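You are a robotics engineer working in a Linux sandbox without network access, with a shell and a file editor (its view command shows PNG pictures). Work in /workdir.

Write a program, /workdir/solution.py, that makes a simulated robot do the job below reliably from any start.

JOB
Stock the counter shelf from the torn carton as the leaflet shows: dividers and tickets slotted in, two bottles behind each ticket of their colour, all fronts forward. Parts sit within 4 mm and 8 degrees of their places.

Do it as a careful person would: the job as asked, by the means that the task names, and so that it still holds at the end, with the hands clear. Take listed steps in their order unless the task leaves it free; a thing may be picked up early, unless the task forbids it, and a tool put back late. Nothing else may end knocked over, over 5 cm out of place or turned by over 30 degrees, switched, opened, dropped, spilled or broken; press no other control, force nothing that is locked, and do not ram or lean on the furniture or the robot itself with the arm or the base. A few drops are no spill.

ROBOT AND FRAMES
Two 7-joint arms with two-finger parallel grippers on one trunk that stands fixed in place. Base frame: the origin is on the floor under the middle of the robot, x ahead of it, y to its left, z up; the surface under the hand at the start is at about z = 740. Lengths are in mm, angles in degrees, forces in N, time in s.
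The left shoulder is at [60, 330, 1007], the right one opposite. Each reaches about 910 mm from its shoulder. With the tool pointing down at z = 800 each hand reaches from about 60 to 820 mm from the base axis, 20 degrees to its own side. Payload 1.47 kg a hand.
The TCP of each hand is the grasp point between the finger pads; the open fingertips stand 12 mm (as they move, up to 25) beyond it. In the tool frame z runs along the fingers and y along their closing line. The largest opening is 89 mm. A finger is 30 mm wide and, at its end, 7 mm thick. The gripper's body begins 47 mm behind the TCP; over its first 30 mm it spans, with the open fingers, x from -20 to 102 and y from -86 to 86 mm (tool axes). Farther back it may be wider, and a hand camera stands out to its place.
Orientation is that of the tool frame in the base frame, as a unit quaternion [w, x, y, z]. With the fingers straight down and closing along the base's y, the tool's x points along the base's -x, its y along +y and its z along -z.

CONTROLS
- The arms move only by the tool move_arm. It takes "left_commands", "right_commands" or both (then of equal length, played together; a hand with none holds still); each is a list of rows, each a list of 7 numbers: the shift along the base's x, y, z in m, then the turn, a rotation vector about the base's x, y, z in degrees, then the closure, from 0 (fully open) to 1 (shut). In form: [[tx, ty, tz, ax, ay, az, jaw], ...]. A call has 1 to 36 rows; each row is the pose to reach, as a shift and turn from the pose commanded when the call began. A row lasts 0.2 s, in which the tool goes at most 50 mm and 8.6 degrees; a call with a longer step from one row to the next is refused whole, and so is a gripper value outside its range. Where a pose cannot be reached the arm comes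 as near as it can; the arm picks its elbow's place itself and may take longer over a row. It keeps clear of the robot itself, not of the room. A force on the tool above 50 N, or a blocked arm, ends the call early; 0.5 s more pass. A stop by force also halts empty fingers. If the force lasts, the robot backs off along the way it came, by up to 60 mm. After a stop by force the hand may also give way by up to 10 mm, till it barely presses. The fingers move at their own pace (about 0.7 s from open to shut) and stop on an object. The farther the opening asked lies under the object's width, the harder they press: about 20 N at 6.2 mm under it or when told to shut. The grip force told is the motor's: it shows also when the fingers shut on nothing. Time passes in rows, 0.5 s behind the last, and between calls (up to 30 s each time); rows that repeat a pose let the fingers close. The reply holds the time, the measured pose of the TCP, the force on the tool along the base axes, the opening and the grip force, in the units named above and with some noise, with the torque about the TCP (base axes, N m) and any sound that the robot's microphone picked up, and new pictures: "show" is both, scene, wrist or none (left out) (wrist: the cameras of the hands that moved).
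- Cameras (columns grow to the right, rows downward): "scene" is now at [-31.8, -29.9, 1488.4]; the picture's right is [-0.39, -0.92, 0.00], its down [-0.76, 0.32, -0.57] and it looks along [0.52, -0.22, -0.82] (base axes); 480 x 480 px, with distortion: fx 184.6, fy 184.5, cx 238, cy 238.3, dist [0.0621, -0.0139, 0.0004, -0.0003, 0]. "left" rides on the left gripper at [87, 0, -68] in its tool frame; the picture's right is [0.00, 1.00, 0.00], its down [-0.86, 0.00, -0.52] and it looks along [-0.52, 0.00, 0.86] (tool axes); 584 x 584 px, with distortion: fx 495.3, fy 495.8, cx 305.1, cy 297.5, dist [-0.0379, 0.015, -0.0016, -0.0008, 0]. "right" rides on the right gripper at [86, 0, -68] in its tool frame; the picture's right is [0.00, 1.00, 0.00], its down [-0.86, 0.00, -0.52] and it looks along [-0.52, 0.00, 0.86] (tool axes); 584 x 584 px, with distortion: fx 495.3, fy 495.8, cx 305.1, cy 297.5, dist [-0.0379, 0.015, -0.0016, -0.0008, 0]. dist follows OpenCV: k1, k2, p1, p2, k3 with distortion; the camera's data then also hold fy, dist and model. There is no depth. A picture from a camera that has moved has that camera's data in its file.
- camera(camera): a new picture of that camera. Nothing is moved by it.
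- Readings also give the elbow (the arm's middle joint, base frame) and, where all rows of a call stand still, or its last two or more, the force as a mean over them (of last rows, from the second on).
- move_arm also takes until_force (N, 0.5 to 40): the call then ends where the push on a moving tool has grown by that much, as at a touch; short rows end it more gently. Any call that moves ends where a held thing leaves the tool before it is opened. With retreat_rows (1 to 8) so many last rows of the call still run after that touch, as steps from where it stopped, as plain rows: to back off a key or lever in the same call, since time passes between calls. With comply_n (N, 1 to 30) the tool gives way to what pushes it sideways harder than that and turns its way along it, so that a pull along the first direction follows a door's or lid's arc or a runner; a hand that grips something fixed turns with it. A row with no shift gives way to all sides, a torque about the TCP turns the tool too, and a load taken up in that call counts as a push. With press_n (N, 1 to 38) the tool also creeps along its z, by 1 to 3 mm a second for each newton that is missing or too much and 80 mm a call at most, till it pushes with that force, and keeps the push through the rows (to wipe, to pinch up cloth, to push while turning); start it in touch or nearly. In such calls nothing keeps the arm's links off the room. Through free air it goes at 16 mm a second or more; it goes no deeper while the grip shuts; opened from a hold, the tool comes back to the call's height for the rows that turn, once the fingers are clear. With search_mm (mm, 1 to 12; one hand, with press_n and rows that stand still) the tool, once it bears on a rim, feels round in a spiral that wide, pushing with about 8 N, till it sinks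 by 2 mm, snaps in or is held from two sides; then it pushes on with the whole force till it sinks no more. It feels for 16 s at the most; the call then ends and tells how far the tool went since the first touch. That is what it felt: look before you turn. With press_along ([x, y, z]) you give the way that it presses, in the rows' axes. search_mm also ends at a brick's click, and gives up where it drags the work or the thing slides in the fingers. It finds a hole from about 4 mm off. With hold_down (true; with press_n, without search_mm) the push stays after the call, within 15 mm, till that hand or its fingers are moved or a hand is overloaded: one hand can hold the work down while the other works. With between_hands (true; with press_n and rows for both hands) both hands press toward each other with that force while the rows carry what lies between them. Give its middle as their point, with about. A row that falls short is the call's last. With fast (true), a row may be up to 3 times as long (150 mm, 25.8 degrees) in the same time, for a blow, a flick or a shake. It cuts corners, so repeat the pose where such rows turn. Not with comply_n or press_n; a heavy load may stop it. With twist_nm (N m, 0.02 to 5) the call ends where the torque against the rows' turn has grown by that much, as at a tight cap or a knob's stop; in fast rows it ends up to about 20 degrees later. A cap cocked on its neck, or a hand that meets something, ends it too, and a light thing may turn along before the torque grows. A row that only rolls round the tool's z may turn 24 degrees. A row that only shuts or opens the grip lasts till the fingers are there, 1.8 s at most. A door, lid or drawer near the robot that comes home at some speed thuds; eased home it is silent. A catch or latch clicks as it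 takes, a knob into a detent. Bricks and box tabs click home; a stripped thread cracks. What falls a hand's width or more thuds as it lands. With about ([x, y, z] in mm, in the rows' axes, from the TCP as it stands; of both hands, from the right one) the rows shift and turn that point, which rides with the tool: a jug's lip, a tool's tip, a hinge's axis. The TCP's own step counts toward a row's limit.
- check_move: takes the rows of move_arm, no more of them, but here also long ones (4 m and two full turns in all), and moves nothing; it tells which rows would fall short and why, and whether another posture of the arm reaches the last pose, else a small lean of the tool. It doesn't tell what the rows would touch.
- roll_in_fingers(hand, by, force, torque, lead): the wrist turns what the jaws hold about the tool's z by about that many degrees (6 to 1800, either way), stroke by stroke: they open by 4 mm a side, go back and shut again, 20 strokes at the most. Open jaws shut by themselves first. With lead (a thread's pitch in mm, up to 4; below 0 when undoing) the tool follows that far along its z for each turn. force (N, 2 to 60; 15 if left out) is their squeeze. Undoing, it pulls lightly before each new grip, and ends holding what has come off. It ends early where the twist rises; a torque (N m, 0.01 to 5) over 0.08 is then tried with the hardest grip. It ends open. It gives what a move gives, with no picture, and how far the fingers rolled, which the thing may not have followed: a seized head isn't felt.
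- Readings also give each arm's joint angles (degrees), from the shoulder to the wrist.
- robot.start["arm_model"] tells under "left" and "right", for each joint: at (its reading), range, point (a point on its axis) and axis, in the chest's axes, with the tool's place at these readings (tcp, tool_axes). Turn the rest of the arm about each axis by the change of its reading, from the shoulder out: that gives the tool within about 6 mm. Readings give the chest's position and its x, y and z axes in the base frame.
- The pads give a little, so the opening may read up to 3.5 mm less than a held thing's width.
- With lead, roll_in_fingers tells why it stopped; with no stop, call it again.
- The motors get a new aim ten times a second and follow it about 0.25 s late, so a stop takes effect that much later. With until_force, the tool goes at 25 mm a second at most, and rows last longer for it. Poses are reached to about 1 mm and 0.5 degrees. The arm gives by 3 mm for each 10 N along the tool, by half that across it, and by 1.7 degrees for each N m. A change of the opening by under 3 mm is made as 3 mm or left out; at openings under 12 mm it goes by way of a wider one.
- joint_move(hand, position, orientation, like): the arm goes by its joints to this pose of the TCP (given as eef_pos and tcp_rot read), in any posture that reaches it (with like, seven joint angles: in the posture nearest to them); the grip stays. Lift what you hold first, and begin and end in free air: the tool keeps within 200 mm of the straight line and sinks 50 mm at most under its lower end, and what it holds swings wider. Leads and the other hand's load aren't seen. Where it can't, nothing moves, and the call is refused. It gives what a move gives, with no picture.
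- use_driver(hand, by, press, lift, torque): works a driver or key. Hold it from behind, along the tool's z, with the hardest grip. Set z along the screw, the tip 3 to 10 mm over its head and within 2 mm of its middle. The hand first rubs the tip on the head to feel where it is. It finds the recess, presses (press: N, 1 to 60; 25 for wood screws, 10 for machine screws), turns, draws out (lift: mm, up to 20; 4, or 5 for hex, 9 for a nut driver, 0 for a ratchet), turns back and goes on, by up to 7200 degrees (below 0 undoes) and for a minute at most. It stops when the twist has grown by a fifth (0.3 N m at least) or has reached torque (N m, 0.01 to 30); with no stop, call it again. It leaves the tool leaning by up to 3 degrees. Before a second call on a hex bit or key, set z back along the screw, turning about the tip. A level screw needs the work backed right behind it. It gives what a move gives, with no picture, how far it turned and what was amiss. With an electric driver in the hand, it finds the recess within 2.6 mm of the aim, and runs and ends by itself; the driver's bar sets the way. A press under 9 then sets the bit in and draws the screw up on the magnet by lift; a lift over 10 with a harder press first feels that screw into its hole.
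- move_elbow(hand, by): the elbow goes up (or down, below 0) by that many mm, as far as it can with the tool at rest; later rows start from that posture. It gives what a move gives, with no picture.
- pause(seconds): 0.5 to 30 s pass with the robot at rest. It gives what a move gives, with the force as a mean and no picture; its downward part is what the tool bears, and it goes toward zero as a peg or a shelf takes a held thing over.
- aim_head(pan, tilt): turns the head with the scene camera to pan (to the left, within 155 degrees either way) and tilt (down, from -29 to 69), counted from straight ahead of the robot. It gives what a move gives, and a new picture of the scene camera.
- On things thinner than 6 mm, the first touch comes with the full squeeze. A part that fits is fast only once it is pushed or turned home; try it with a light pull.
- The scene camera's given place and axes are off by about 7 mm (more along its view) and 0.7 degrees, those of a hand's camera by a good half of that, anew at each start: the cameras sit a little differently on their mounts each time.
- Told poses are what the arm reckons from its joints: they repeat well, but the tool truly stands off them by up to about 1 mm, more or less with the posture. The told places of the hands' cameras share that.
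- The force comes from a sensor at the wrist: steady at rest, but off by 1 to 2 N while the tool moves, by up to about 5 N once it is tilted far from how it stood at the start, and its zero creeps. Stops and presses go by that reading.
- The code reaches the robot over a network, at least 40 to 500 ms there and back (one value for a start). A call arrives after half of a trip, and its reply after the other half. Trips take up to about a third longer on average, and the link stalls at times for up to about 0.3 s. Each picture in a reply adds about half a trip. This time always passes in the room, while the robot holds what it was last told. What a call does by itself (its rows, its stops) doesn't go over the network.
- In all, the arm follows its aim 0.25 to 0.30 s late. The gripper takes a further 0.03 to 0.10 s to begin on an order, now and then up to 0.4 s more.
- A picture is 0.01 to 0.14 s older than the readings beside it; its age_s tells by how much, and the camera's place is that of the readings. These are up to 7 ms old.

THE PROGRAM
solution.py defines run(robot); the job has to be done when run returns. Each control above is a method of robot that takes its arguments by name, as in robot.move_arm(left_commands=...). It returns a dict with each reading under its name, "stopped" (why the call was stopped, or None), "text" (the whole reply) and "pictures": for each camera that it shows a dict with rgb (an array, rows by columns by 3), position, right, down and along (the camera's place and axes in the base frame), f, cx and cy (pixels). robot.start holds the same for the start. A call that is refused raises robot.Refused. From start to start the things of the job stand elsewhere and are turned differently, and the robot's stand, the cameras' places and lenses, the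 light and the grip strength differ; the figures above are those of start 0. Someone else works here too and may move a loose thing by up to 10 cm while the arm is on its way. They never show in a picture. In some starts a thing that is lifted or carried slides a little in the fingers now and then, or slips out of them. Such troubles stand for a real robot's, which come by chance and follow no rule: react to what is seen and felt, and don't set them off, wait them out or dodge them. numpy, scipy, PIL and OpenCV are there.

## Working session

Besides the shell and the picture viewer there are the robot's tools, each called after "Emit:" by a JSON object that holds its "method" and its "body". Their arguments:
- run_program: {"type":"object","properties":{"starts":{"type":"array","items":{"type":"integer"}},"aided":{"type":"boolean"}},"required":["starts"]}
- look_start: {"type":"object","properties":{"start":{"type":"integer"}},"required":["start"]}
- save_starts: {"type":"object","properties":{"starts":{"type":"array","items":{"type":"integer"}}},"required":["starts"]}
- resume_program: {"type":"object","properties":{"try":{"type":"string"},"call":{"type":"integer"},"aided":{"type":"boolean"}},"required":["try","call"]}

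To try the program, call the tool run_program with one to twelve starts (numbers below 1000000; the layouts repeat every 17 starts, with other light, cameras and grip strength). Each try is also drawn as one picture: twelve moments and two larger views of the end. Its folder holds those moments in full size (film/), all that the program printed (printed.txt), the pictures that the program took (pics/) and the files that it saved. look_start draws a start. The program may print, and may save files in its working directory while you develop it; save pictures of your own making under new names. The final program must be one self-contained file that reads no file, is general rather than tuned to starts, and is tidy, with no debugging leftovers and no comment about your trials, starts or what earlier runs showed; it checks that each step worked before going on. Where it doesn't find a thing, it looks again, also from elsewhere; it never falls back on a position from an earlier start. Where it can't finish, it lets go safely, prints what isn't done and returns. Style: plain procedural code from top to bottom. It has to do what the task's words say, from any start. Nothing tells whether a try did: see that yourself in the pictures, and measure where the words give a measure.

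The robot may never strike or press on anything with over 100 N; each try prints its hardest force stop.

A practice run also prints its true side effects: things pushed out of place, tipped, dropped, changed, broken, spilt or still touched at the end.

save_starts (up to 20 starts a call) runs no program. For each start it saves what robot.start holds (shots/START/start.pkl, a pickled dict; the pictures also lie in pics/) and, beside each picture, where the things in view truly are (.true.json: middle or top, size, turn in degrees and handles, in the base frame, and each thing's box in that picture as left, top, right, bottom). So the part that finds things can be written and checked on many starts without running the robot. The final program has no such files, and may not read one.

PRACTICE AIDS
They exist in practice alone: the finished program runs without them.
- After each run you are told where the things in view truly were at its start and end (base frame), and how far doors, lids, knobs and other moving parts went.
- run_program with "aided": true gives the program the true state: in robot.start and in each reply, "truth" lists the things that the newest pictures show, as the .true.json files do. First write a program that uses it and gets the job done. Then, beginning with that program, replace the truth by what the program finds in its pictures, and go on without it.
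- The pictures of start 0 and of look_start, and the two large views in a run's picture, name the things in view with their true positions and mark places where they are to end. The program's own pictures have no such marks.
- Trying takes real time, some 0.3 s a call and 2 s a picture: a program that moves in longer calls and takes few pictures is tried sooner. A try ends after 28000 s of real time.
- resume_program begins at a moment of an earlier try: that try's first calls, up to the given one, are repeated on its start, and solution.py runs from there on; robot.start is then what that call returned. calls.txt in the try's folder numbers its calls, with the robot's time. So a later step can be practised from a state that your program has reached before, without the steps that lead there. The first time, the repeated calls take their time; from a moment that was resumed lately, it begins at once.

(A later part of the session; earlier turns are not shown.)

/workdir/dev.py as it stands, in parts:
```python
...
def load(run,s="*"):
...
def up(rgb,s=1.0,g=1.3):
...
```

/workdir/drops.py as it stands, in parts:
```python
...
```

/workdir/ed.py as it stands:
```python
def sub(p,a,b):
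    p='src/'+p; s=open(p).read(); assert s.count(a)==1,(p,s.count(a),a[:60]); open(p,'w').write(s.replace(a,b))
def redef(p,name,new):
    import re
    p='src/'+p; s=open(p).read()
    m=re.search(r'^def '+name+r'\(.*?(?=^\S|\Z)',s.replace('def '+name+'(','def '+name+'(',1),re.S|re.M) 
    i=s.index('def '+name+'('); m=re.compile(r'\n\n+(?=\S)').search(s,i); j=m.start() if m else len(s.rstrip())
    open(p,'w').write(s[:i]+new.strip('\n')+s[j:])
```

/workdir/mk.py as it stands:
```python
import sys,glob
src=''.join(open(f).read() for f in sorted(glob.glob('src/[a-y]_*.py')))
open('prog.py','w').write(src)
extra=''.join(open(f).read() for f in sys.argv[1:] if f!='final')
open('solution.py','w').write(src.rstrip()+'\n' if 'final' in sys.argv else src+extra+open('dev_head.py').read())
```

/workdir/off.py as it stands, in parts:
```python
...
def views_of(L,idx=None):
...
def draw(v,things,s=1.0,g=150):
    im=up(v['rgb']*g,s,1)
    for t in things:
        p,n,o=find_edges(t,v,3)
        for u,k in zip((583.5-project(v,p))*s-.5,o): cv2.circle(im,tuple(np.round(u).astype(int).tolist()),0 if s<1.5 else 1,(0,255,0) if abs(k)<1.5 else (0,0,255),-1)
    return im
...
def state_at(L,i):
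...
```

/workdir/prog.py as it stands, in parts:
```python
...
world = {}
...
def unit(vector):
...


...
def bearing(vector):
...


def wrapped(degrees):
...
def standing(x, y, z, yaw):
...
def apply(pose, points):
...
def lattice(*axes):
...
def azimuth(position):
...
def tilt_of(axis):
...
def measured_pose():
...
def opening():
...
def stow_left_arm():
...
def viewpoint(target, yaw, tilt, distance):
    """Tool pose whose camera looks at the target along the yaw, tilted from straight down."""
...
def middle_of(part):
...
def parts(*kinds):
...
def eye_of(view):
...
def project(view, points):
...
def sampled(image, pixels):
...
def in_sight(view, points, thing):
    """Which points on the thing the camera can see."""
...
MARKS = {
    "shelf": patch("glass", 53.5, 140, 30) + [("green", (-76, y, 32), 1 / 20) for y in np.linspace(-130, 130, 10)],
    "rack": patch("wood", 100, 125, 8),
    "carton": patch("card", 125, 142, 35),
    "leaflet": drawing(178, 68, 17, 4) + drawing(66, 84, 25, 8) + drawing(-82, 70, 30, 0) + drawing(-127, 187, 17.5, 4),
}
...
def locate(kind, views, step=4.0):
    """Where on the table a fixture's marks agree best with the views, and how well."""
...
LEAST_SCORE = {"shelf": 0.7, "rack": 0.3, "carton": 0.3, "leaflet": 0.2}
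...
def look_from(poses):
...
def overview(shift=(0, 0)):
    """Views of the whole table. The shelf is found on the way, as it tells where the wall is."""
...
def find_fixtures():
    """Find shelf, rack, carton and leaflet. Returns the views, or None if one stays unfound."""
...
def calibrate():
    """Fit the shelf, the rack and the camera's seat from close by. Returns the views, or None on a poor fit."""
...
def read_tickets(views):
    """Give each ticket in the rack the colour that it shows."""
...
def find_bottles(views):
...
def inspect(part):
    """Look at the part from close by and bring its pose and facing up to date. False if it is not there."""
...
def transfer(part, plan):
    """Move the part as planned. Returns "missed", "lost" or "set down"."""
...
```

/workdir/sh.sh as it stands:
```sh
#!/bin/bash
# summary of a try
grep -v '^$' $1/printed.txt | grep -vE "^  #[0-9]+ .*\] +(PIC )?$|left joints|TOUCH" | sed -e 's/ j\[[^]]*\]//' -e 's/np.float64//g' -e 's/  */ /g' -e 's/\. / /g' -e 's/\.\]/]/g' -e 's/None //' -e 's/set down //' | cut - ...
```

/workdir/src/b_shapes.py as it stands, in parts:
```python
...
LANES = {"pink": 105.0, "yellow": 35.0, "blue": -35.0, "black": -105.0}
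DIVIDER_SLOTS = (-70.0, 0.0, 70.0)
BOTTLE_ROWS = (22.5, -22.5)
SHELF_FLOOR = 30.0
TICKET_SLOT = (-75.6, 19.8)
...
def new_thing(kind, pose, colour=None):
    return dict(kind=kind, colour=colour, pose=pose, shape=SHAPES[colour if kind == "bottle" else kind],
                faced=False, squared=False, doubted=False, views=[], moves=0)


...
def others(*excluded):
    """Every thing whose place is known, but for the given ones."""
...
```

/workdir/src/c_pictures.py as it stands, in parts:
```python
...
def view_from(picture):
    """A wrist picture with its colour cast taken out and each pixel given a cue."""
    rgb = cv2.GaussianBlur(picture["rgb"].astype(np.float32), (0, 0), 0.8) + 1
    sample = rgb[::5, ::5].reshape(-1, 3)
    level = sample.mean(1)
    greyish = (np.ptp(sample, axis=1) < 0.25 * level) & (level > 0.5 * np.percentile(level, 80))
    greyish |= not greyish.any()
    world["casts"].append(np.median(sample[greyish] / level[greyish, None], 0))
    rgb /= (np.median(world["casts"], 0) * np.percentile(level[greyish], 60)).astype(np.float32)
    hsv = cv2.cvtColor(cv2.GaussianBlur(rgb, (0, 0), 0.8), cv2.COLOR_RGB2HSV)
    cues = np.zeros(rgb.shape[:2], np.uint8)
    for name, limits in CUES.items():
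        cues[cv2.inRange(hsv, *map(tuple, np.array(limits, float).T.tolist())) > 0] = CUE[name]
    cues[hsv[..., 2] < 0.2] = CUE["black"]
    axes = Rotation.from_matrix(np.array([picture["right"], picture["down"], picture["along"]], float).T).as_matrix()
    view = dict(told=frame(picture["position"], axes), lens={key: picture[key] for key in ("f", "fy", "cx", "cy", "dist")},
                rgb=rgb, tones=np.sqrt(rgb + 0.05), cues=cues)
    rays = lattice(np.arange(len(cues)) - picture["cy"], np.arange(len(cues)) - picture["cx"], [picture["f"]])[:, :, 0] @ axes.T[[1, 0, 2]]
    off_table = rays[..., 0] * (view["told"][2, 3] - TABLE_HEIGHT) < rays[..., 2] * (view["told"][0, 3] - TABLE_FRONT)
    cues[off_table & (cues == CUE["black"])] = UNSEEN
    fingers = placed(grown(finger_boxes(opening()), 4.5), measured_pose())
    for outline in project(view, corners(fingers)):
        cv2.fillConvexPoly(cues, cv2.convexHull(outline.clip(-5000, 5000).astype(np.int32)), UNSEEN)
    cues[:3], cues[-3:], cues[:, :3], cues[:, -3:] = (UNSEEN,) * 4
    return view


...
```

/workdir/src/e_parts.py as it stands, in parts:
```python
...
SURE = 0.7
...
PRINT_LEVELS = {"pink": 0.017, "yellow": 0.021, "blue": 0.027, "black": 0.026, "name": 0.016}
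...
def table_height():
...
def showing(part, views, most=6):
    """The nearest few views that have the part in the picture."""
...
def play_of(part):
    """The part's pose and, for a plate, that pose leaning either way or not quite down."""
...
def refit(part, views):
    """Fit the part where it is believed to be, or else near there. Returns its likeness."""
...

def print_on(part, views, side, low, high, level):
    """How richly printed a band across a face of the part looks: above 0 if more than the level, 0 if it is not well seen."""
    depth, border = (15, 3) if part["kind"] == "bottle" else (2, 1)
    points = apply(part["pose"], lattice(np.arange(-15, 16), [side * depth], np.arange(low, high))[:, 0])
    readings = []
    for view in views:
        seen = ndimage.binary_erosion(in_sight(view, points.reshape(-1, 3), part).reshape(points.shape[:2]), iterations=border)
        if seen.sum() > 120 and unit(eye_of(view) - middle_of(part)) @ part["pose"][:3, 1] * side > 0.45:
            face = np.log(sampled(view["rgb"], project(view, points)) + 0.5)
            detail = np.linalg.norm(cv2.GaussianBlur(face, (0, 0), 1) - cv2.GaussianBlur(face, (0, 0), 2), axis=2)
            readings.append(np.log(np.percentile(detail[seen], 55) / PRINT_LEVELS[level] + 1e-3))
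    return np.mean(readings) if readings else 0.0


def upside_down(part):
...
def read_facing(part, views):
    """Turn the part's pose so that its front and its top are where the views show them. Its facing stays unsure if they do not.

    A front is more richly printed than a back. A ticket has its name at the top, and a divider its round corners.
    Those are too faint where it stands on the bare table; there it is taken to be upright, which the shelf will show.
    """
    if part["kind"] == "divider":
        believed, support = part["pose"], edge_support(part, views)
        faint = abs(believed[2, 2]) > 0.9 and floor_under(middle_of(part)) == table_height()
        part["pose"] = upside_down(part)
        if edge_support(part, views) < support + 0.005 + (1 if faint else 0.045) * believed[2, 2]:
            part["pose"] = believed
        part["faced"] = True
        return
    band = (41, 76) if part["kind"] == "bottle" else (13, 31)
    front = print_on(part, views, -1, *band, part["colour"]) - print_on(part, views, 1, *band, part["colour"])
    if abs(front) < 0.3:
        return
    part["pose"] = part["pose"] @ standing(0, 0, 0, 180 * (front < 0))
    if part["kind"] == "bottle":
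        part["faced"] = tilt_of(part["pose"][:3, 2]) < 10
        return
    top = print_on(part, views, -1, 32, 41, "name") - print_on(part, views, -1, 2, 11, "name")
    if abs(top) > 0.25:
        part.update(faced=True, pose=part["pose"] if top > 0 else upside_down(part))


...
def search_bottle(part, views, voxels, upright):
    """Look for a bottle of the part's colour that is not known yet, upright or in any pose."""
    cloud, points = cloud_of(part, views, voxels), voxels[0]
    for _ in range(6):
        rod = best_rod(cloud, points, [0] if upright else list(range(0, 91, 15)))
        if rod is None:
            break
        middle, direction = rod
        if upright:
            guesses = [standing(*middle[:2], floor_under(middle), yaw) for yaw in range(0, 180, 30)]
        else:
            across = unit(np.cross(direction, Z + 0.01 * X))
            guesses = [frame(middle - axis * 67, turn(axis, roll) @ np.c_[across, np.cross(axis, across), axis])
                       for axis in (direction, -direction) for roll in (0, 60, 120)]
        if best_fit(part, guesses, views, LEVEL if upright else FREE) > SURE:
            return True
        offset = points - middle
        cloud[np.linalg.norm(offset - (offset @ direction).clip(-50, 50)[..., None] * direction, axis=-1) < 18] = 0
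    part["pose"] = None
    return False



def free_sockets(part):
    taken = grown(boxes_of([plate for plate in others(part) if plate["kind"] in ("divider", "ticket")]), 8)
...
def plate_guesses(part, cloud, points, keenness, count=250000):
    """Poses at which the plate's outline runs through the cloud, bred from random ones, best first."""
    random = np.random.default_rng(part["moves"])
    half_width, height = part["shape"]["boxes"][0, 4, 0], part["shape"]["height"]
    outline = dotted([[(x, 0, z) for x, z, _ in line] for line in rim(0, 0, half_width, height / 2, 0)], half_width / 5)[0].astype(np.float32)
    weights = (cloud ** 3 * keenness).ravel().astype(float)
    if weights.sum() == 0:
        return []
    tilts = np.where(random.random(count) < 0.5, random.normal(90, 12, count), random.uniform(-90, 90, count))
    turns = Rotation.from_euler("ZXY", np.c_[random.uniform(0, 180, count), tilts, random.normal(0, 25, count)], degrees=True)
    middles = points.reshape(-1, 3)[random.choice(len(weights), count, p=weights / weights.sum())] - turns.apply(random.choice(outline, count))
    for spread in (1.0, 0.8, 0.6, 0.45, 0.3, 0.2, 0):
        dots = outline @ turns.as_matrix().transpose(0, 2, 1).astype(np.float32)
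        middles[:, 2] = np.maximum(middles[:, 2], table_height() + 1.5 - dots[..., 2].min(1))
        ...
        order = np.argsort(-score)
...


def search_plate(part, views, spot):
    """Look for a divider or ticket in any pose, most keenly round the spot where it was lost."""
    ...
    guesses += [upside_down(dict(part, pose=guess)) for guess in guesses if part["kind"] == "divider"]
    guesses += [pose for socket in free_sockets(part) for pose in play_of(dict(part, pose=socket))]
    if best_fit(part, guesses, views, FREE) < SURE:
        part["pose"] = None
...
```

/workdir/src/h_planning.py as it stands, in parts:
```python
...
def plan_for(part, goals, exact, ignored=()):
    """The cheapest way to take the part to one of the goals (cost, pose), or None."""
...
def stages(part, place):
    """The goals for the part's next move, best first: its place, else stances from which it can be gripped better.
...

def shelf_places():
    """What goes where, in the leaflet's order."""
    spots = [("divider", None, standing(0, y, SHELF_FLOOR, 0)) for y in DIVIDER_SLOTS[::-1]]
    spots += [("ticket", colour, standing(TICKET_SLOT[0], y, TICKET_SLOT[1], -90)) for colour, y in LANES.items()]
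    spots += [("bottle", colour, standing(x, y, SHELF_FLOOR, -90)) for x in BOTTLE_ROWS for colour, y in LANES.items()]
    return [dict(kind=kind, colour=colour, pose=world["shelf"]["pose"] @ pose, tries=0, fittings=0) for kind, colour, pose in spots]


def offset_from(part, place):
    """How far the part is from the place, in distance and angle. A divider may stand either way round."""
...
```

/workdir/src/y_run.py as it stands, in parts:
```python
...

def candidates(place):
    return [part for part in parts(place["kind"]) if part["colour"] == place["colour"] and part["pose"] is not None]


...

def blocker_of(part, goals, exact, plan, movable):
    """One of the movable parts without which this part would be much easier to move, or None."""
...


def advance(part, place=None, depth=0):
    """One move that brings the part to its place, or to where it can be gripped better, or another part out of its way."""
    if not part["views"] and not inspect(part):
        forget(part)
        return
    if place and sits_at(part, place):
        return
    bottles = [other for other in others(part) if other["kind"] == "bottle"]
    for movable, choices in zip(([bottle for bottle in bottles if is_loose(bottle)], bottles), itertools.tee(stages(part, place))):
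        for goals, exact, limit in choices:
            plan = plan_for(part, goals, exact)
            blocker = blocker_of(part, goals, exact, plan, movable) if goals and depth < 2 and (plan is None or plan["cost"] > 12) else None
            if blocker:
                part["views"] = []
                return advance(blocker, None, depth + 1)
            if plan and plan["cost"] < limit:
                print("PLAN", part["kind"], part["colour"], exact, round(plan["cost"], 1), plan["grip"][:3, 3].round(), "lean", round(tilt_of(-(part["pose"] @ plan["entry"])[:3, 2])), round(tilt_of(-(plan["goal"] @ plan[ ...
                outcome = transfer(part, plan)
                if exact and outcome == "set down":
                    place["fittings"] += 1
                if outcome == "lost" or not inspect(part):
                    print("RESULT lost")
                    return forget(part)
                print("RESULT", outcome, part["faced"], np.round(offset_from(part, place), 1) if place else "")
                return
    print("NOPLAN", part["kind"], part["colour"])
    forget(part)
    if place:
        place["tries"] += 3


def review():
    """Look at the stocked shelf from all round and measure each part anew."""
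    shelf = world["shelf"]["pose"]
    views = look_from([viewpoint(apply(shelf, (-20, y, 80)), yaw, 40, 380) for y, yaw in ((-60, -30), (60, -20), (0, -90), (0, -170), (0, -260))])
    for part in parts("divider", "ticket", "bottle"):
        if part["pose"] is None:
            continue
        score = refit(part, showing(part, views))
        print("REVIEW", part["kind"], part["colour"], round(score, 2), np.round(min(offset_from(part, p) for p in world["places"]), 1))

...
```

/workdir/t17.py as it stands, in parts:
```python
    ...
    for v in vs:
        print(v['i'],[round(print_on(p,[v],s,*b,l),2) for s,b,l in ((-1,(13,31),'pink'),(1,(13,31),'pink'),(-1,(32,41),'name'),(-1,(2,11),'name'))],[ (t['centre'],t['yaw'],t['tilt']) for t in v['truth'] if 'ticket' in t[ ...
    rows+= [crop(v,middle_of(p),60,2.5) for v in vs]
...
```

View /workdir/v/a.png

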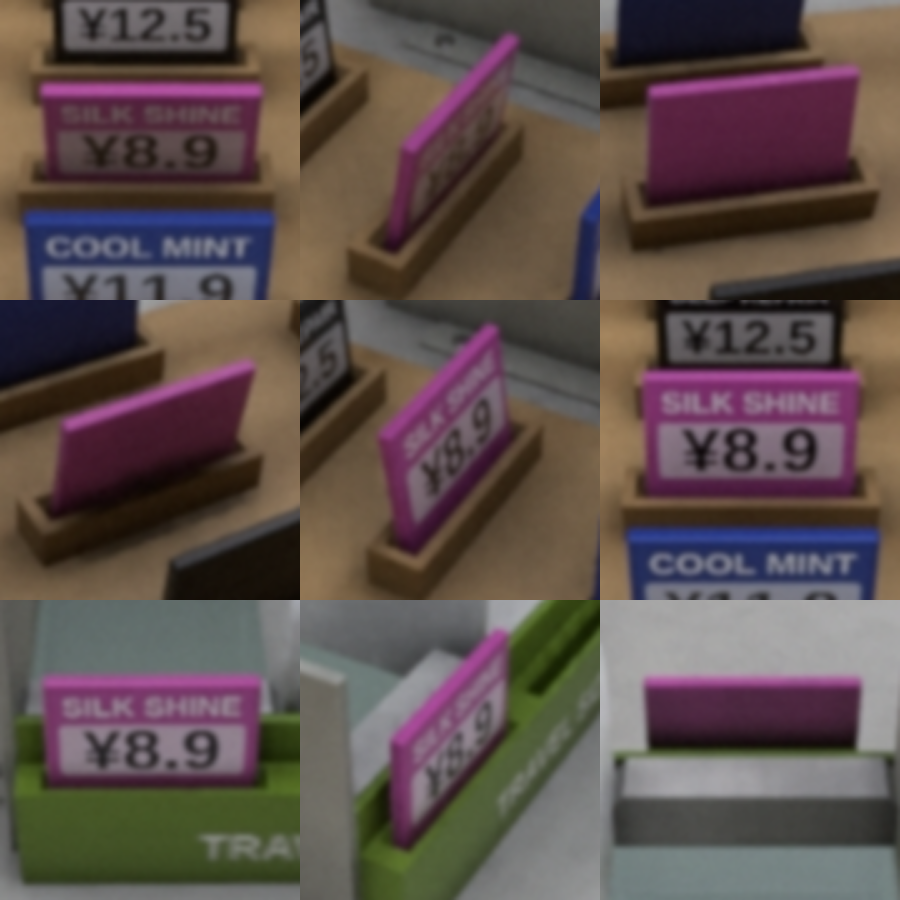

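```bash
cd /workdir && for d in runs/017_start*; do echo == $d; ./sh.sh $d 900 | grep -E "REVIEW|Not done|CPU"; done; cat t12.py | head -40; cat t14.py
```

```text
== runs/017_start0
REVIEW | divider 0.9 [0.8 0.4] | divider 0.88 [0.8 0.2] | divider 0.83 [0.3 0.3] | ticket blue 0.88 [0.9 1 ] | ticket pink 0.94 [0.4 0.2] | ticket black 0.95 [1.4 6.1] | ticket yellow 0.88 [0.8 0.7] | bottle pink 0.88 [0.1 2.4] | bottle pink 0.91 [0.6 1.2] | bottle yellow 0.9 [0.3 0 ] | bottle yellow 0.86 [0.7 7.3] | bottle blue 0.82 [0.6 8.2] | bottle blue 0.84 [1.2 0.5] | bottle black 0.83 [1.6 7.3] | bottle black 0.8 [0.9 1.6]
Not done: yellow bottle is not in its place.
Not done: blue bottle is not in its place.
Not done: black bottle is not in its place.
CPU 70
== runs/017_start4
REVIEW | divider 0.94 [0.4 0.3] | divider 0.92 [0.7 0.2] | divider 0.92 [0.7 0.3] | ticket blue 0.9 [0.9 4.2] | ticket pink 0.93 [0.8 0.3] | ticket black 0.85 [1.6 1.6] | ticket yellow 0.86 [0.7 0.3] | bottle pink 0.88 [0.6 2.7] | bottle pink 0.91 [149.2 175 ] | bottle yellow 0.91 [0.9 1.8] | bottle yellow 0.89 [241.2 159.1] | bottle blue 0.0 [436.1 102.1] | bottle blue 0.87 [2 1.5] | bottle black 0.95 [170.1 95.7] | bottle black 0.81 [1.1 1.4]
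Not done: pink bottle is not in its place.
Not done: yellow bottle is not in its place.
Not done: blue bottle is not in its place.
Not done: black bottle is not in its place.
CPU 81
== runs/017_start7
REVIEW | divider 0.95 [0.5 0.1] | divider 0.88 [0.6 0.2] | divider 0.88 [0.5 0.1] | ticket blue 0.92 [125.8 0.5] | ticket black 0.75 [127.4 4.2] | ticket yellow 0.8 [142.8 11.5] | bottle pink 0.92 [291.9 154.6] | bottle pink 0.91 [270.4 172 ] | bottle yellow 0.93 [191.1 136.1] | bottle yellow 0.9 [176 175.3] | bottle blue 0.89 [140.1 91.3] | bottle blue 0.9 [115.9 172.2] | bottle black 0.83 [ 97.9 115.4] | bottle black 0.88 [328.8 87.1]
Not done: pink ticket is not in its place.
Not done: yellow ticket is not in its place.
Not done: blue ticket is not in its place.
Not done: black ticket is not in its place.
Not done: pink bottle is not in its place.
Not done: yellow bottle is not in its place.
Not done: blue bottle is not in its place.
Not done: black bottle is not in its place.
Not done: pink bottle is not in its place.
Not done: yellow bottle is not in its place.
Not done: blue bottle is not in its place.
Not done: black bottle is not in its place.
CPU 46
== runs/017_start9
REVIEW | divider 0.94 [0.4 0.6] | divider 0.93 [0.8 0.1] | divider 0.92 [0.4 0.4] | ticket blue 0.93 [0.9 0.7] | ticket pink 0.97 [0.7 1.2] | ticket black 0.88 [1.5 1.4] | ticket yellow 0.92 [2 4.5] | bottle pink 0.91 [0.9 3.5] | bottle pink 0.89 [0.4 1.2] | bottle yellow 0.93 [2.2 0.6] | bottle yellow 0.9 [0.4 4.3] | bottle blue 0.89 [0.6 7.5] | bottle blue 0.89 [1.4 0.2] | bottle black 0.83 [1.4 6.1] | bottle black 0.84 [1.1 3.4]
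Not done: yellow ticket is not in its place.
Not done: yellow bottle is not in its place.
Not done: blue bottle is not in its place.
Not done: black bottle is not in its place.
CPU 55
from off import *
import pickle,collections
def raw(part,view,side,low,high,depth,er):
    points = apply(part["pose"], lattice(np.arange(-15, 16), [side * depth], np.arange(low, high))[:, 0])
    cs=unit(eye_of(view) - middle_of(part)) @ part["pose"][:3, 1] * side
    if cs < 0.45: return None
    seen = ndimage.binary_erosion(in_sight(view, points.reshape(-1, 3), part).reshape(points.shape[:2]), iterations=er)
    if seen.sum() < (150 if er==3 else 60): return None
    face = np.log(sampled(view["rgb"], project(view, points)) + 0.5)
    iso = np.linalg.norm(cv2.GaussianBlur(face, (0, 0), 1) - cv2.GaussianBlur(face, (0, 0), 2), axis=2)
    hor = np.linalg.norm(ndimage.gaussian_filter(face,(1,1,0)) - ndimage.gaussian_filter(face,(2.5,1,0)), axis=2)
    return [np.percentile(d[seen], q) for d in (iso,hor) for q in (80,55)]
D=collections.defaultdict(list)
for run,s in ((17,9),(17,0),(17,4),(17,7),(16,7),(18,5),(18,10)):
    L=load(run,s); V=views_of(L)
    for a,v in enumerate(V[22:],22):
        j=V[min(a+2,len(V)-1)]['i']+1
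        state_at(L,min(j,len(L)-1))
        for part in parts('bottle','ticket'):
            if part['pose'] is None or tilt_of(part['pose'][:3,2])>9: continue
            m=middle_of(part)
            if np.linalg.norm(eye_of(v)-m)>340: continue
            T=[t for t in v['truth'] if np.linalg.norm(t['centre']-m)<3.5]
            if not T: continue
            yaw=[val for k,val in T[0].items() if 'turn' in k or 'yaw' in k][0]
            d=abs(wrapped(yaw-bearing(part['pose'][:3,0])))
            if 12<d<168: continue
            if d>90: part['pose']=part['pose']@standing(0,0,0,180)
            for side in (-1,1):
                r=raw(part,v,side,*((41,76,15) if part['kind']=='bottle' else (11,32,2)),3)
                if r: D[part['kind'],part['colour'],'front' if side<0 else 'back'].append(r)
                if part['kind']=='ticket':
                    r=raw(part,v,side,32,41,2,1)
                    if r: D['strip',part['colour'],'front' if side<0 else 'back'].append(r)
for k in sorted(D):
    a=np.array(D[k])*1000; q=(0,5,50) if k[2]=='front' else (50,95,100)
    print(*k,len(a),*[np.percentile(a[:,i],q).round().astype(int) for i in range(4)])
from drops import *
import pickle
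R=pickle.load(open('found.pkl','rb'))
def solve(part,place):
    out=[]
    for step in range(5):
        for k,(goals,exact,limit) in enumerate(stages(part,place)):
            plan=plan_for(part,goals,exact)
            if plan and plan['cost']<limit: break
        else: return out+['NOPLAN']
        g=plan['goal']; what='place' if exact else 'flat' if abs(g[2,1])>.9 else 'up' if g[2,2]>.9 else 'end'
        out.append(f"{what} c{plan['cost']:.0f} {'E' if plan['edgewise'] else ''} {tilt_of(-(part['pose']@plan['entry'])[:3,2]):.0f}/{tilt_of(-plan['target'][:3,2]):.0f}")
        part.update(pose=g,moves=part['moves']+1,faced=True)
        if exact: return out
    return out
if __name__=='__main__':
  for (run,s,n),P in R.items():
    L,idx,kind,col,spot=cases(run,s)[n]; state_at(L,idx[0]); part=new_thing(kind,P,col); world['things'].append(part); part['faced']=True
    place=[p for p in world['places'] if p['kind']==kind and p['colour']==col][0]
    for b in parts('bottle'):
        if b['pose'] is not None and np.linalg.norm(middle_of(b)[:2]-place['pose'][:2,3])<140: b['pose']=None
    t=time.time(); print(s,n,kind,middle_of(part).round(),solve(part,place),round(time.time()-t))
```

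```bash
cd /workdir && cat > e1.py <<'E'
from ed import *
redef('e_parts.py','print_on','''
def print_on(part, views, side, low, high, level):
    """How richly printed a band across a face of the part looks: above 0 if more than the level, 0 if it is not well seen."""
    depth, half = (15, 12) if part["kind"] == "bottle" else (2, 14)
    points = apply(part["pose"], lattice(np.arange(-half - 3, half + 4), [side * depth], np.arange(low - 3, high + 3))[:, 0])
    readings = []
    for view in views:
        seen = ndimage.binary_erosion(in_sight(view, points.reshape(-1, 3), part).reshape(points.shape[:2]), iterations=3)
        if seen.sum() > 120 and unit(eye_of(view) - middle_of(part)) @ part["pose"][:3, 1] * side > 0.45:
            face = np.log(sampled(view["rgb"], project(view, points)) + 0.5)
            detail = np.linalg.norm(cv2.GaussianBlur(face, (0, 0), 1) - cv2.GaussianBlur(face, (0, 0), 2), axis=2)
            readings.append(np.log(np.percentile(detail[seen], 55) / PRINT_LEVELS[level] + 1e-3))
    return np.clip(np.mean(readings), -0.8, 0.8) if readings else 0.0
''')
sub('e_parts.py','''    band = (41, 76) if part["kind"] == "bottle" else (13, 31)
    front = print_on(part, views, -1, *band, part["colour"]) - print_on(part, views, 1, *band, part["colour"])
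    if abs(front) < 0.3:
        return
''','''    band = (44, 73) if part["kind"] == "bottle" else (14, 30)
    front = print_on(part, views, -1, *band, part["colour"]) - print_on(part, views, 1, *band, part["colour"]) + 0.4 * part["faced"]
    if abs(front) < 0.3:
        return
''')
sub('e_parts.py','''    top = print_on(part, views, -1, 32, 41, "name") - print_on(part, views, -1, 2, 11, "name")
''','''    top = print_on(part, views, -1, 33, 40, "name") - print_on(part, views, -1, 3, 10, "name") + 0.4 * (part["faced"] and front > 0)
''')
E
python3 e1.py; python3 mk.py; python3 t17.py; cat > t12.py <<'E'
from off import *
import collections
D=collections.defaultdict(list)
for run,s in ((17,9),(17,0),(17,4),(17,7),(16,7),(18,5),(18,10),(20,5),(20,10)):
    L=load(run,s); V=views_of(L)
    for a,v in enumerate(V[22:],22):
        j=V[min(a+2,len(V)-1)]['i']+1
        if 'state' not in L[min(j,len(L)-1)][2]: continue
        state_at(L,min(j,len(L)-1))
        for part in parts('bottle','ticket'):
            if part['pose'] is None or tilt_of(part['pose'][:3,2])>10: continue
            m=middle_of(part)
            if np.linalg.norm(eye_of(v)-m)>340: continue
            T=[t for t in v['truth'] if np.linalg.norm(t['centre']-m)<3.5]
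            if not T: continue
            d=abs(wrapped(T[0]['yaw']-bearing(part['pose'][:3,0])))
            if 12<d<168: continue
            if d>90: part['pose']=part['pose']@standing(0,0,0,180)
            for side in (-1,1):
                r=print_on(part,[v],side,*((44,73) if part['kind']=='bottle' else (14,30)),part['colour'])
                if r: D[part['kind'],part['colour'],'front' if side<0 else 'back'].append(r)
            if part['kind']=='ticket':
                r=print_on(part,[v],-1,33,40,'name')
                if r: D['strip',part['colour'],'front'].append(r)
for k in sorted(D): print(*k,len(D[k]),np.percentile(D[k],(0,3,50,97,100)).round(2))
E
python3 t12.py
```

```text
[365, 367, 369] 0.9139072847682119
365 [np.float32(0.8), 0.0, np.float32(0.8), 0.0] [([558.0, -23.0, 769.0], -90.0, 9)]
367 [0.0, 0.0, 0.0, 0.0] [([558.0, -23.0, 769.0], -90.0, 9)]
369 [0.0, np.float32(-0.8), 0.0, 0.0] [([558.0, -23.0, 769.0], -90.0, 9)]
[418, 420, 422] 0.9039735099337748
418 [0.0, np.float32(-0.8), 0.0, 0.0] [([562.0, -22.0, 769.0], -90.0, 9)]
420 [np.float32(0.8), 0.0, np.float32(0.8), 0.0] [([562.0, -22.0, 769.0], -90.0, 9)]
422 [np.float32(0.8), 0.0, np.float32(0.8), 0.0] [([562.0, -22.0, 769.0], -90.0, 9)]
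[432, 434, 436] 0.9285714285714286
432 [np.float32(0.8), 0.0, np.float32(0.8), 0.0] [([489.0, -144.0, 781.0], -90.0, 0)]
434 [0.0, 0.0, 0.0, 0.0] [([489.0, -144.0, 781.0], -90.0, 0)]
436 [0.0, np.float32(0.65), 0.0, 0.0] [([489.0, -144.0, 781.0], -90.0, 0)]
Still running in the background as job /tmp/bash_jobs.1000/990fac7dec9d (pid 5150).
```

```bash
cd /workdir && free -m | head -2; cat > e1.py <<'E'
from ed import *
sub('e_parts.py','''    depth, half = (15, 12) if part["kind"] == "bottle" else (2, 14)
''','''    depth, half, enough = (15, 12, 0.11) if part["kind"] == "bottle" else (2, 14, 0.3)
''')
sub('e_parts.py','seen.sum() > 120 and','seen.mean() > enough and')
E
python3 e1.py; python3 mk.py; sed -i 's/for run,s in ((17,9).*/for run,s in ((17,9),(17,0),(17,7),(16,7),(20,10)):/; s/    L=load(run,s); V=views_of(L)/    V=None; L=load(run,s); V=views_of(L)/' t12.py; timeout 500 python3 t12.py
```

```text
               total        used        free      shared  buff/cache   available
Mem:            3984         258        3815          13          68        3726
bottle black back 31 [-0.8  -0.8  -0.8  -0.29  0.48]
bottle black front 37 [0.37 0.41 0.66 0.8  0.8 ]
bottle blue back 18 [-0.8  -0.8  -0.8  -0.49 -0.42]
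bottle blue front 41 [-0.05 -0.    0.8   0.8   0.8 ]
bottle pink back 14 [-0.8  -0.8  -0.66 -0.28 -0.26]
bottle pink front 28 [0.31 0.33 0.63 0.8  0.8 ]
bottle yellow back 17 [-0.8  -0.8  -0.66 -0.13 -0.1 ]
bottle yellow front 38 [-0.01  0.02  0.69  0.8   0.8 ]
strip black front 44 [0.8 0.8 0.8 0.8 0.8]
strip blue front 42 [0.8 0.8 0.8 0.8 0.8]
strip pink front 45 [0.65 0.8  0.8  0.8  0.8 ]
strip yellow front 48 [0.46 0.52 0.8  0.8  0.8 ]
ticket black back 12 [-0.8 -0.8 -0.8 -0.8 -0.8]
ticket black front 47 [0.8 0.8 0.8 0.8 0.8]
ticket blue back 22 [-0.8 -0.8 -0.8 -0.8 -0.8]
ticket blue front 43 [0.79 0.8  0.8  0.8  0.8 ]
ticket pink back 7 [-0.8  -0.8  -0.8  -0.66 -0.66]
ticket pink front 48 [0.8 0.8 0.8 0.8 0.8]
ticket yellow back 1 [0.22 0.22 0.22 0.22 0.22]
ticket yellow front 50 [0.8 0.8 0.8 0.8 0.8]
```

```bash
cd /workdir && cat > e1.py <<'E'
from ed import *
sub('c_pictures.py','rgb=rgb, tones=np.sqrt(rgb + 0.05), cues=cues)','tones=np.sqrt(rgb + 0.05), cues=cues)')
sub('e_parts.py','np.log(sampled(view["rgb"], project(view, points)) + 0.5)','np.log(sampled(view["tones"], project(view, points)) ** 2 + 0.45)')
sub('b_shapes.py','''faced=False, squared=False, doubted=False, views=[], moves=0)''','''last_pose=None, faced=False, squared=False, doubted=False, views=[], moves=0, setbacks=0)''')
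sub('e_parts.py','''    return False



def free_sockets''','''    return False


def free_sockets''')
sub('e_parts.py','''    guesses += [pose for socket in free_sockets(part) for pose in play_of(dict(part, pose=socket))]
''','''    seats = free_sockets(part) + [place["pose"] for place in world["places"] if place["kind"] == part["kind"]] + [part["last_pose"]]
    guesses += [pose for seat in seats if seat is not None for pose in play_of(dict(part, pose=seat))]
''')
sub('e_parts.py','random = np.random.default_rng(part["moves"])','random = np.random.default_rng([part["moves"], part["setbacks"]])')
redef('h_planning.py','shelf_places','''
def shelf_places():
    """What goes where, with the leaflet's step: dividers, tickets, back row, front row."""
    steps = [[("divider", None, standing(0, y, SHELF_FLOOR, 0)) for y in DIVIDER_SLOTS[::-1]],
             [("ticket", colour, standing(TICKET_SLOT[0], y, TICKET_SLOT[1], -90)) for colour, y in LANES.items()]]
    steps += [[("bottle", colour, standing(x, y, SHELF_FLOOR, -90)) for colour, y in LANES.items()] for x in BOTTLE_ROWS]
    return [dict(step=step, kind=kind, colour=colour, pose=world["shelf"]["pose"] @ pose, tries=0, fittings=0)
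            for step, spots in enumerate(steps) for kind, colour, pose in spots]
''')
s=open('src/y_run.py').read()
a=s.index('def candidates(place)'); b=s.index('def blocker_of')
s=s[:a]+'''MOST_TRIES = 14
KINDS = ("divider", "ticket", "bottle")


def suits(part, place):
    return (part["kind"], part["colour"]) == (place["kind"], place["colour"])


def sits_at(part, place):
    """Whether the part is in the place. The aim is well inside the tolerance, and nearer to it after each try."""
    if not (suits(part, place) and part["faced"]):
        return False
    distance, angle = offset_from(part, place)
    allowed = min((1.5 if part["kind"] == "bottle" else 2.2) + 0.4 * place["fittings"], 3.2)
    return distance < allowed and angle < min(3.5 + 0.9 * place["fittings"], 7.7)


def open_places():
    return [place for place in world["places"] if not any(sits_at(part, place) for part in parts(*KINDS))]


def is_loose(part):
    return not any(sits_at(part, place) for place in world["places"])


def forget(part):
    """Give up the part's pose, and note where it was last."""
    world["mishap"] = middle_of(part)
    part.update(pose=None, last_pose=part["pose"], faced=False, squared=False, views=[])


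def recheck(views):
    """See that each part is still where it was. One that seems to have moved is inspected, and forgotten if it is gone."""
    for part in parts(*KINDS):
        before = part["pose"]
        if before is None:
            continue
        score = refit(part, showing(part, views))
        distance, angle = offset_from(part, dict(pose=before))
        print("RECHECK", part["kind"], part["colour"], round(score, 2), round(distance, 1), round(angle, 1)) if score < SURE or distance > 1.8 or angle > 6 else None
        if score >= SURE and distance < 1.8 and angle < 6:
            part["pose"] = before
        elif score >= SURE and is_loose(part) and not part["views"] and not part["moves"]:
            continue
        elif not inspect(part):
            forget(part)


def take_stock(spot):
    """Look round the spot and over the whole table, check what is known, and search for all that is missing."""
    spot = np.r_[spot[:2], table_height() + 30]
    views = look_from([viewpoint(spot, yaw, 25, 400) for yaw in azimuth(spot) - np.array([255, 180, 105, 30])]) + overview()
    score, pose = locate("carton", views)
    if score > LEAST_SCORE["carton"]:
        world["carton"]["pose"] = pose
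    recheck(views)
    missing = [part for part in parts(*KINDS) if part["pose"] is None]
    find_bottles(views)
    for part in missing:
        if part["kind"] != "bottle":
            search_plate(part, views, spot)
        part["setbacks"] += part["pose"] is None
    world["mishap"] = None
    print("STOCK", [(p["kind"], p["colour"], None if p["pose"] is None else (middle_of(p).round().tolist(), round(tilt_of(p["pose"][:3, 2])))) for p in missing])


'''+s[b:]
a=s.index('def advance(')
s=s[:a]+'''def advance(part, place=None, depth=0):
    """One move that brings the part to its place, or to where it can be gripped better, or another part out of its way."""
    if not part["views"] and not inspect(part):
        return forget(part)
    if place and sits_at(part, place):
        return
    bottles = [other for other in others(part) if other["kind"] == "bottle"]
    for movable, choices in zip(([bottle for bottle in bottles if is_loose(bottle)], bottles), itertools.tee(stages(part, place))):
        for goals, exact, limit in choices:
            plan = plan_for(part, goals, exact)
            blocker = blocker_of(part, goals, exact, plan, movable) if goals and depth < 2 and (plan is None or plan["cost"] > 12) else None
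            if blocker and (plan is None or not blocker["setbacks"]):
                advance(blocker, None, depth + 1)
                part.update(views=[], setbacks=part["setbacks"] + (blocker["setbacks"] > 0))
                return
            if plan and plan["cost"] < limit:
                print("PLAN", part["kind"], part["colour"], exact, round(plan["cost"], 1), plan["grip"][:3, 3].round(), "lean", round(tilt_of(-(part["pose"] @ plan["entry"])[:3, 2])), round(tilt_of(-(plan["goal"] @ plan["grip"])[:3, 2])), plan["opened"], plan["released"], plan["goal"][:3, 3].round())
                outcome = transfer(part, plan)
                if exact and outcome == "set down":
                    place["fittings"] += 1
                part["setbacks"] = part["setbacks"] + 1 if outcome == "missed" and not part["doubted"] else 0
                if outcome == "lost" or not inspect(part):
                    print("RESULT lost")
                    return forget(part)
                print("RESULT", outcome, part["faced"], np.round(offset_from(part, place), 1) if place else "")
                return
    print("NOPLAN", part["kind"], part["colour"], middle_of(part).round(), len(_LOG))
    part.update(views=[], setbacks=part["setbacks"] + 1)


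def next_job():
    """The next place and the part for it. Within a step of the leaflet, a part that gives trouble waits for the others."""
    jobs = [(place["step"], part["setbacks"], number, np.inf if part["pose"] is None else offset_from(part, place)[0], place, part)
            for number, place in enumerate(open_places()) for part in parts(*KINDS) if suits(part, place) and is_loose(part)]
    return min(jobs, key=lambda job: job[:4])[4:]


def stock_shelf():
    """Fill the open places. False if one of them has to be given up."""
    while open_places():
        place, part = next_job()
        place["tries"] += 1
        if place["tries"] > MOST_TRIES:
            return False
        if world["mishap"] is not None:
            take_stock(world["mishap"])
        elif part["pose"] is None:
            take_stock((world["carton"]["pose"] if part["last_pose"] is None else part["last_pose"])[:3, 3])
        else:
            advance(part, place)
    return True


def review():
    """Look at the stocked shelf from all round and check each part anew."""
    shelf = world["shelf"]["pose"]
    sides = ((-60, -30), (60, -20), (0, -90), (0, -170), (0, -260))
    recheck(look_from([viewpoint(apply(shelf, (-20, y, 80)), yaw, 40, 380) for y, yaw in sides]))


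def run(robot):
    world.update(robot=robot, reply=robot.start, jaw=0.0, mount=np.eye(4), casts=[], mishap=None)
    world.update({kind: new_thing(kind, None) for kind in MARKS}, commanded=measured_pose())
    world["things"] = [world[kind] for kind in MARKS] + [new_thing(kind, None) for kind in ["divider"] * 3 + ["ticket"] * 4]
    world["things"] += [new_thing("bottle", None, colour) for colour in LANES for _ in range(2)]
    stow_left_arm()
    views = find_fixtures()
    close_views = calibrate() if views else None
    if not close_views:
        print("Nothing is done: the shelf, the rack, the carton or the leaflet was not found.")
        return
    read_tickets(close_views)
    find_bottles(views + close_views)
    world["places"] = shelf_places()
    while stock_shelf():
        review()
        if not open_places():
            break
    for place in open_places():
        print("Not done:", place["colour"] or "a", place["kind"], "is not in its place.")
'''
open('src/y_run.py','w').write(s)
E
python3 e1.py
sed -i "s/v\['rgb'\]/(v['tones']**2-.05)/g" off.py
cat > exp5.py <<'E'

_lower, _move, _seen = lower, move, []
_rng = None
_CHANCE = dict(divider=0.0, ticket=0.0, bottle=0.5)
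def lower(part, target):
    global move, _rng
    if _rng is None:
        _rng = np.random.default_rng(int(world["robot"].start["pictures"]["right"]["rgb"].sum()))
    first = not any(part is p for p in _seen)
    _seen.append(part)
    if not first or _rng.random() > _CHANCE[part["kind"]]:
        return _lower(part, target)
    def cut(poses, *a, **k):
        n = int(_rng.uniform(1.5, len(poses) + 1)); _move(poses[:n]); _move([], opening() + 14, hold=4); print("CUT", len(_LOG), n, len(poses), measured_pose()[:3, 3].round()); return "lost"
    move = cut
    try: return _lower(part, target)
    finally: move = _move
E
python3 mk.py exp5.py; python3 -c "import solution"
```

```text
(no output)
```

Emit:
{"method": "run_program", "body": {"starts": [1,5,10], "aided": true}}

```text
start 1: the program ran to its end; ended at 3331 s after 1225 calls; force stops 0; side effects: none; picture: runs/021_start1/film.png
truly, at the start (base frame, mm): shelf divider middle [585.0, 150.0, 777.0], turned -90.0 degrees; shelf divider middle [585.0, 108.0, 777.0], turned -90.0 degrees; shelf divider middle [585.0, 66.0, 777.0], turned -90.0 degrees; shelf ticket middle [560.0, -22.0, 769.0], turned -90.0 degrees; travel shampoo middle [709.0, -374.0, 807.0], turned 167.0 degrees; travel shampoo middle [574.0, -609.0, 812.0], turned 27.0 degrees; shelf ticket middle [660.0, -22.0, 769.0], turned -90.0 degrees; travel shampoo middle [503.0, -425.0, 808.0], turned 31.0 degrees; travel shampoo middle [377.0, -513.0, 807.0], turned 56.0 degrees; shelf ticket middle [510.0, -22.0, 769.0], turned -90.0 degrees; travel shampoo middle [658.0, -642.0, 812.0], turned 106.0 degrees; shelf ticket middle [610.0, -22.0, 769.0], turned -90.0 degrees; travel shampoo middle [696.0, -294.0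, 807.0], turned -118.0 degrees; travel shampoo middle [680.0, -213.0, 807.0], turned -85.0 degrees
truly, at the end (base frame, mm): shelf divider middle [566.0, -320.0, 799.0], turned -90.0 degrees; shelf divider middle [566.0, -248.0, 799.0], turned -90.0 degrees; shelf divider middle [566.0, -179.0, 799.0], turned -90.0 degrees; shelf ticket middle [489.0, -144.0, 781.0], turned -90.0 degrees; travel shampoo middle [589.0, -145.0, 837.0], turned -89.0 degrees; travel shampoo middle [542.0, -145.0, 837.0], turned -90.0 degrees; shelf ticket middle [489.0, -215.0, 782.0], turned -90.0 degrees; travel shampoo middle [503.0, -425.0, 808.0], turned 31.0 degrees; travel shampoo middle [588.0, -215.0, 837.0], turned -91.0 degrees; shelf ticket middle [489.0, -284.0, 781.0], turned -90.0 degrees; travel shampoo middle [752.0, -440.0, 765.0], turned -33.0 degrees; travel shampoo middle [589.0, -284.0, 837.0], turned -91.0 degrees; shelf ticket middle [490.0, -354.0, 781.0], turned -90.0 degrees; travel shampoo middle [588.0, -355.0, 837.0], turned -90.0 degrees; travel shampoo middle [542.0, -355.0, 837.0], turned 90.0 degrees; torn carton middle [593.0, -577.0, 782.0], turned -91.0 degrees

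start 5: the program ran to its end; ended at 1603 s after 632 calls; force stops 0; side effects: none; picture: runs/021_start5/film.png
truly, at the start (base frame, mm): shelf divider middle [585.0, 150.0, 777.0], turned -90.0 degrees; shelf divider middle [585.0, 108.0, 777.0], turned -90.0 degrees; shelf divider middle [585.0, 66.0, 777.0], turned -90.0 degrees; shelf ticket middle [560.0, -22.0, 769.0], turned -90.0 degrees; travel shampoo middle [714.0, -248.0, 807.0], turned 11.0 degrees; travel shampoo middle [323.0, -622.0, 807.0], turned 172.0 degrees; shelf ticket middle [660.0, -22.0, 769.0], turned -90.0 degrees; travel shampoo middle [543.0, -509.0, 812.0], turned 162.0 degrees; travel shampoo middle [383.0, -330.0, 807.0], turned 179.0 degrees; shelf ticket middle [510.0, -22.0, 769.0], turned -90.0 degrees; travel shampoo middle [594.0, -790.0, 807.0], turned -132.0 degrees; travel shampoo middle [689.0, -606.0, 812.0], turned -35.0 degrees; shelf ticket middle [610.0, -22.0, 769.0], turned -90.0 degrees; travel shampoo middle [411.0, -519.0, 807.0], turned -47.0 degrees; travel shampoo middle [405.0, -446.0, 807.0], turned -174.0 degrees
truly, at the end (base frame, mm): shelf divider middle [565.0, -319.0, 799.0], turned -90.0 degrees; shelf divider middle [564.0, -250.0, 799.0], turned -90.0 degrees; shelf divider middle [564.0, -180.0, 799.0], turned -90.0 degrees; shelf ticket middle [489.0, -145.0, 781.0], turned -90.0 degrees; travel shampoo middle [588.0, -143.0, 837.0], turned -84.0 degrees; travel shampoo middle [323.0, -622.0, 807.0], turned 172.0 degrees; shelf ticket middle [489.0, -215.0, 781.0], turned -90.0 degrees; travel shampoo middle [544.0, -509.0, 812.0], turned 162.0 degrees; travel shampoo middle [588.0, -213.0, 837.0], turned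 -89.0 degrees; shelf ticket middle [489.0, -285.0, 781.0], turned -90.0 degrees; travel shampoo middle [549.0, -746.0, 765.0], turned 173.0 degrees; travel shampoo middle [592.0, -658.0, 760.0], turned -72.0 degrees; shelf ticket middle [489.0, -355.0, 781.0], turned -90.0 degrees; travel shampoo middle [411.0, -519.0, 807.0], turned -47.0 degrees; travel shampoo middle [588.0, -355.0, 837.0], turned -91.0 degrees; torn carton middle [602.0, -573.0, 782.0], turned -90.0 degrees

start 10: the program ran to its end; ended at 3131 s after 1176 calls; force stops 0; side effects: travel pink was dropped, not set down; travel yellow was dropped, not set down; travel yellow was dropped, not set down; travel black was dropped, not set down; picture: runs/021_start10/film.png
truly, at the start (base frame, mm): shelf divider middle [635.0, 100.0, 777.0], turned -90.0 degrees; shelf divider middle [635.0, 58.0, 777.0], turned -90.0 degrees; shelf divider middle [635.0, 16.0, 777.0], turned -90.0 degrees; shelf ticket middle [610.0, -72.0, 769.0], turned -90.0 degrees; travel shampoo middle [751.0, -333.0, 807.0], turned -89.0 degrees; travel shampoo middle [511.0, -481.0, 807.0], turned -42.0 degrees; shelf ticket middle [710.0, -72.0, 769.0], turned -90.0 degrees; travel shampoo middle [694.0, -628.0, 812.0], turned -131.0 degrees; travel shampoo middle [548.0, -817.0, 807.0], turned 11.0 degrees; shelf ticket middle [560.0, -72.0, 769.0], turned -90.0 degrees; travel shampoo middle [433.0, -623.0, 807.0], turned 76.0 degrees; shelf ticket middle [660.0, -72.0, 769.0], turned -90.0 degrees; travel shampoo middle [619.0, -554.0, 812.0], turned -21.0 degrees
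truly, at the end (base frame, mm): shelf divider middle [616.0, -369.0, 799.0], turned -90.0 degrees; shelf divider middle [615.0, -299.0, 799.0], turned -90.0 degrees; shelf divider middle [615.0, -229.0, 799.0], turned -90.0 degrees; shelf ticket middle [539.0, -195.0, 781.0], turned -90.0 degrees; travel shampoo middle [765.0, -143.0, 755.0], turned -16.0 degrees; travel shampoo middle [638.0, -194.0, 837.0], turned -91.0 degrees; shelf ticket middle [539.0, -264.0, 781.0], turned -90.0 degrees; travel shampoo middle [637.0, -266.0, 837.0], turned -91.0 degrees; travel shampoo middle [391.0, -457.0, 755.0], turned -66.0 degrees; shelf ticket middle [539.0, -335.0, 781.0], turned -90.0 degrees; travel shampoo middle [593.0, -335.0, 837.0], turned -90.0 degrees; travel shampoo middle [638.0, -333.0, 837.0], turned -89.0 degrees; shelf ticket middle [539.0, -404.0, 781.0], turned -90.0 degrees; travel shampoo middle [637.0, -405.0, 837.0], turned -91.0 degrees; travel shampoo middle [879.0, -675.0, 767.0], turned -133.0 degrees; torn carton middle [654.0, -624.0, 782.0], turned -91.0 degrees
```

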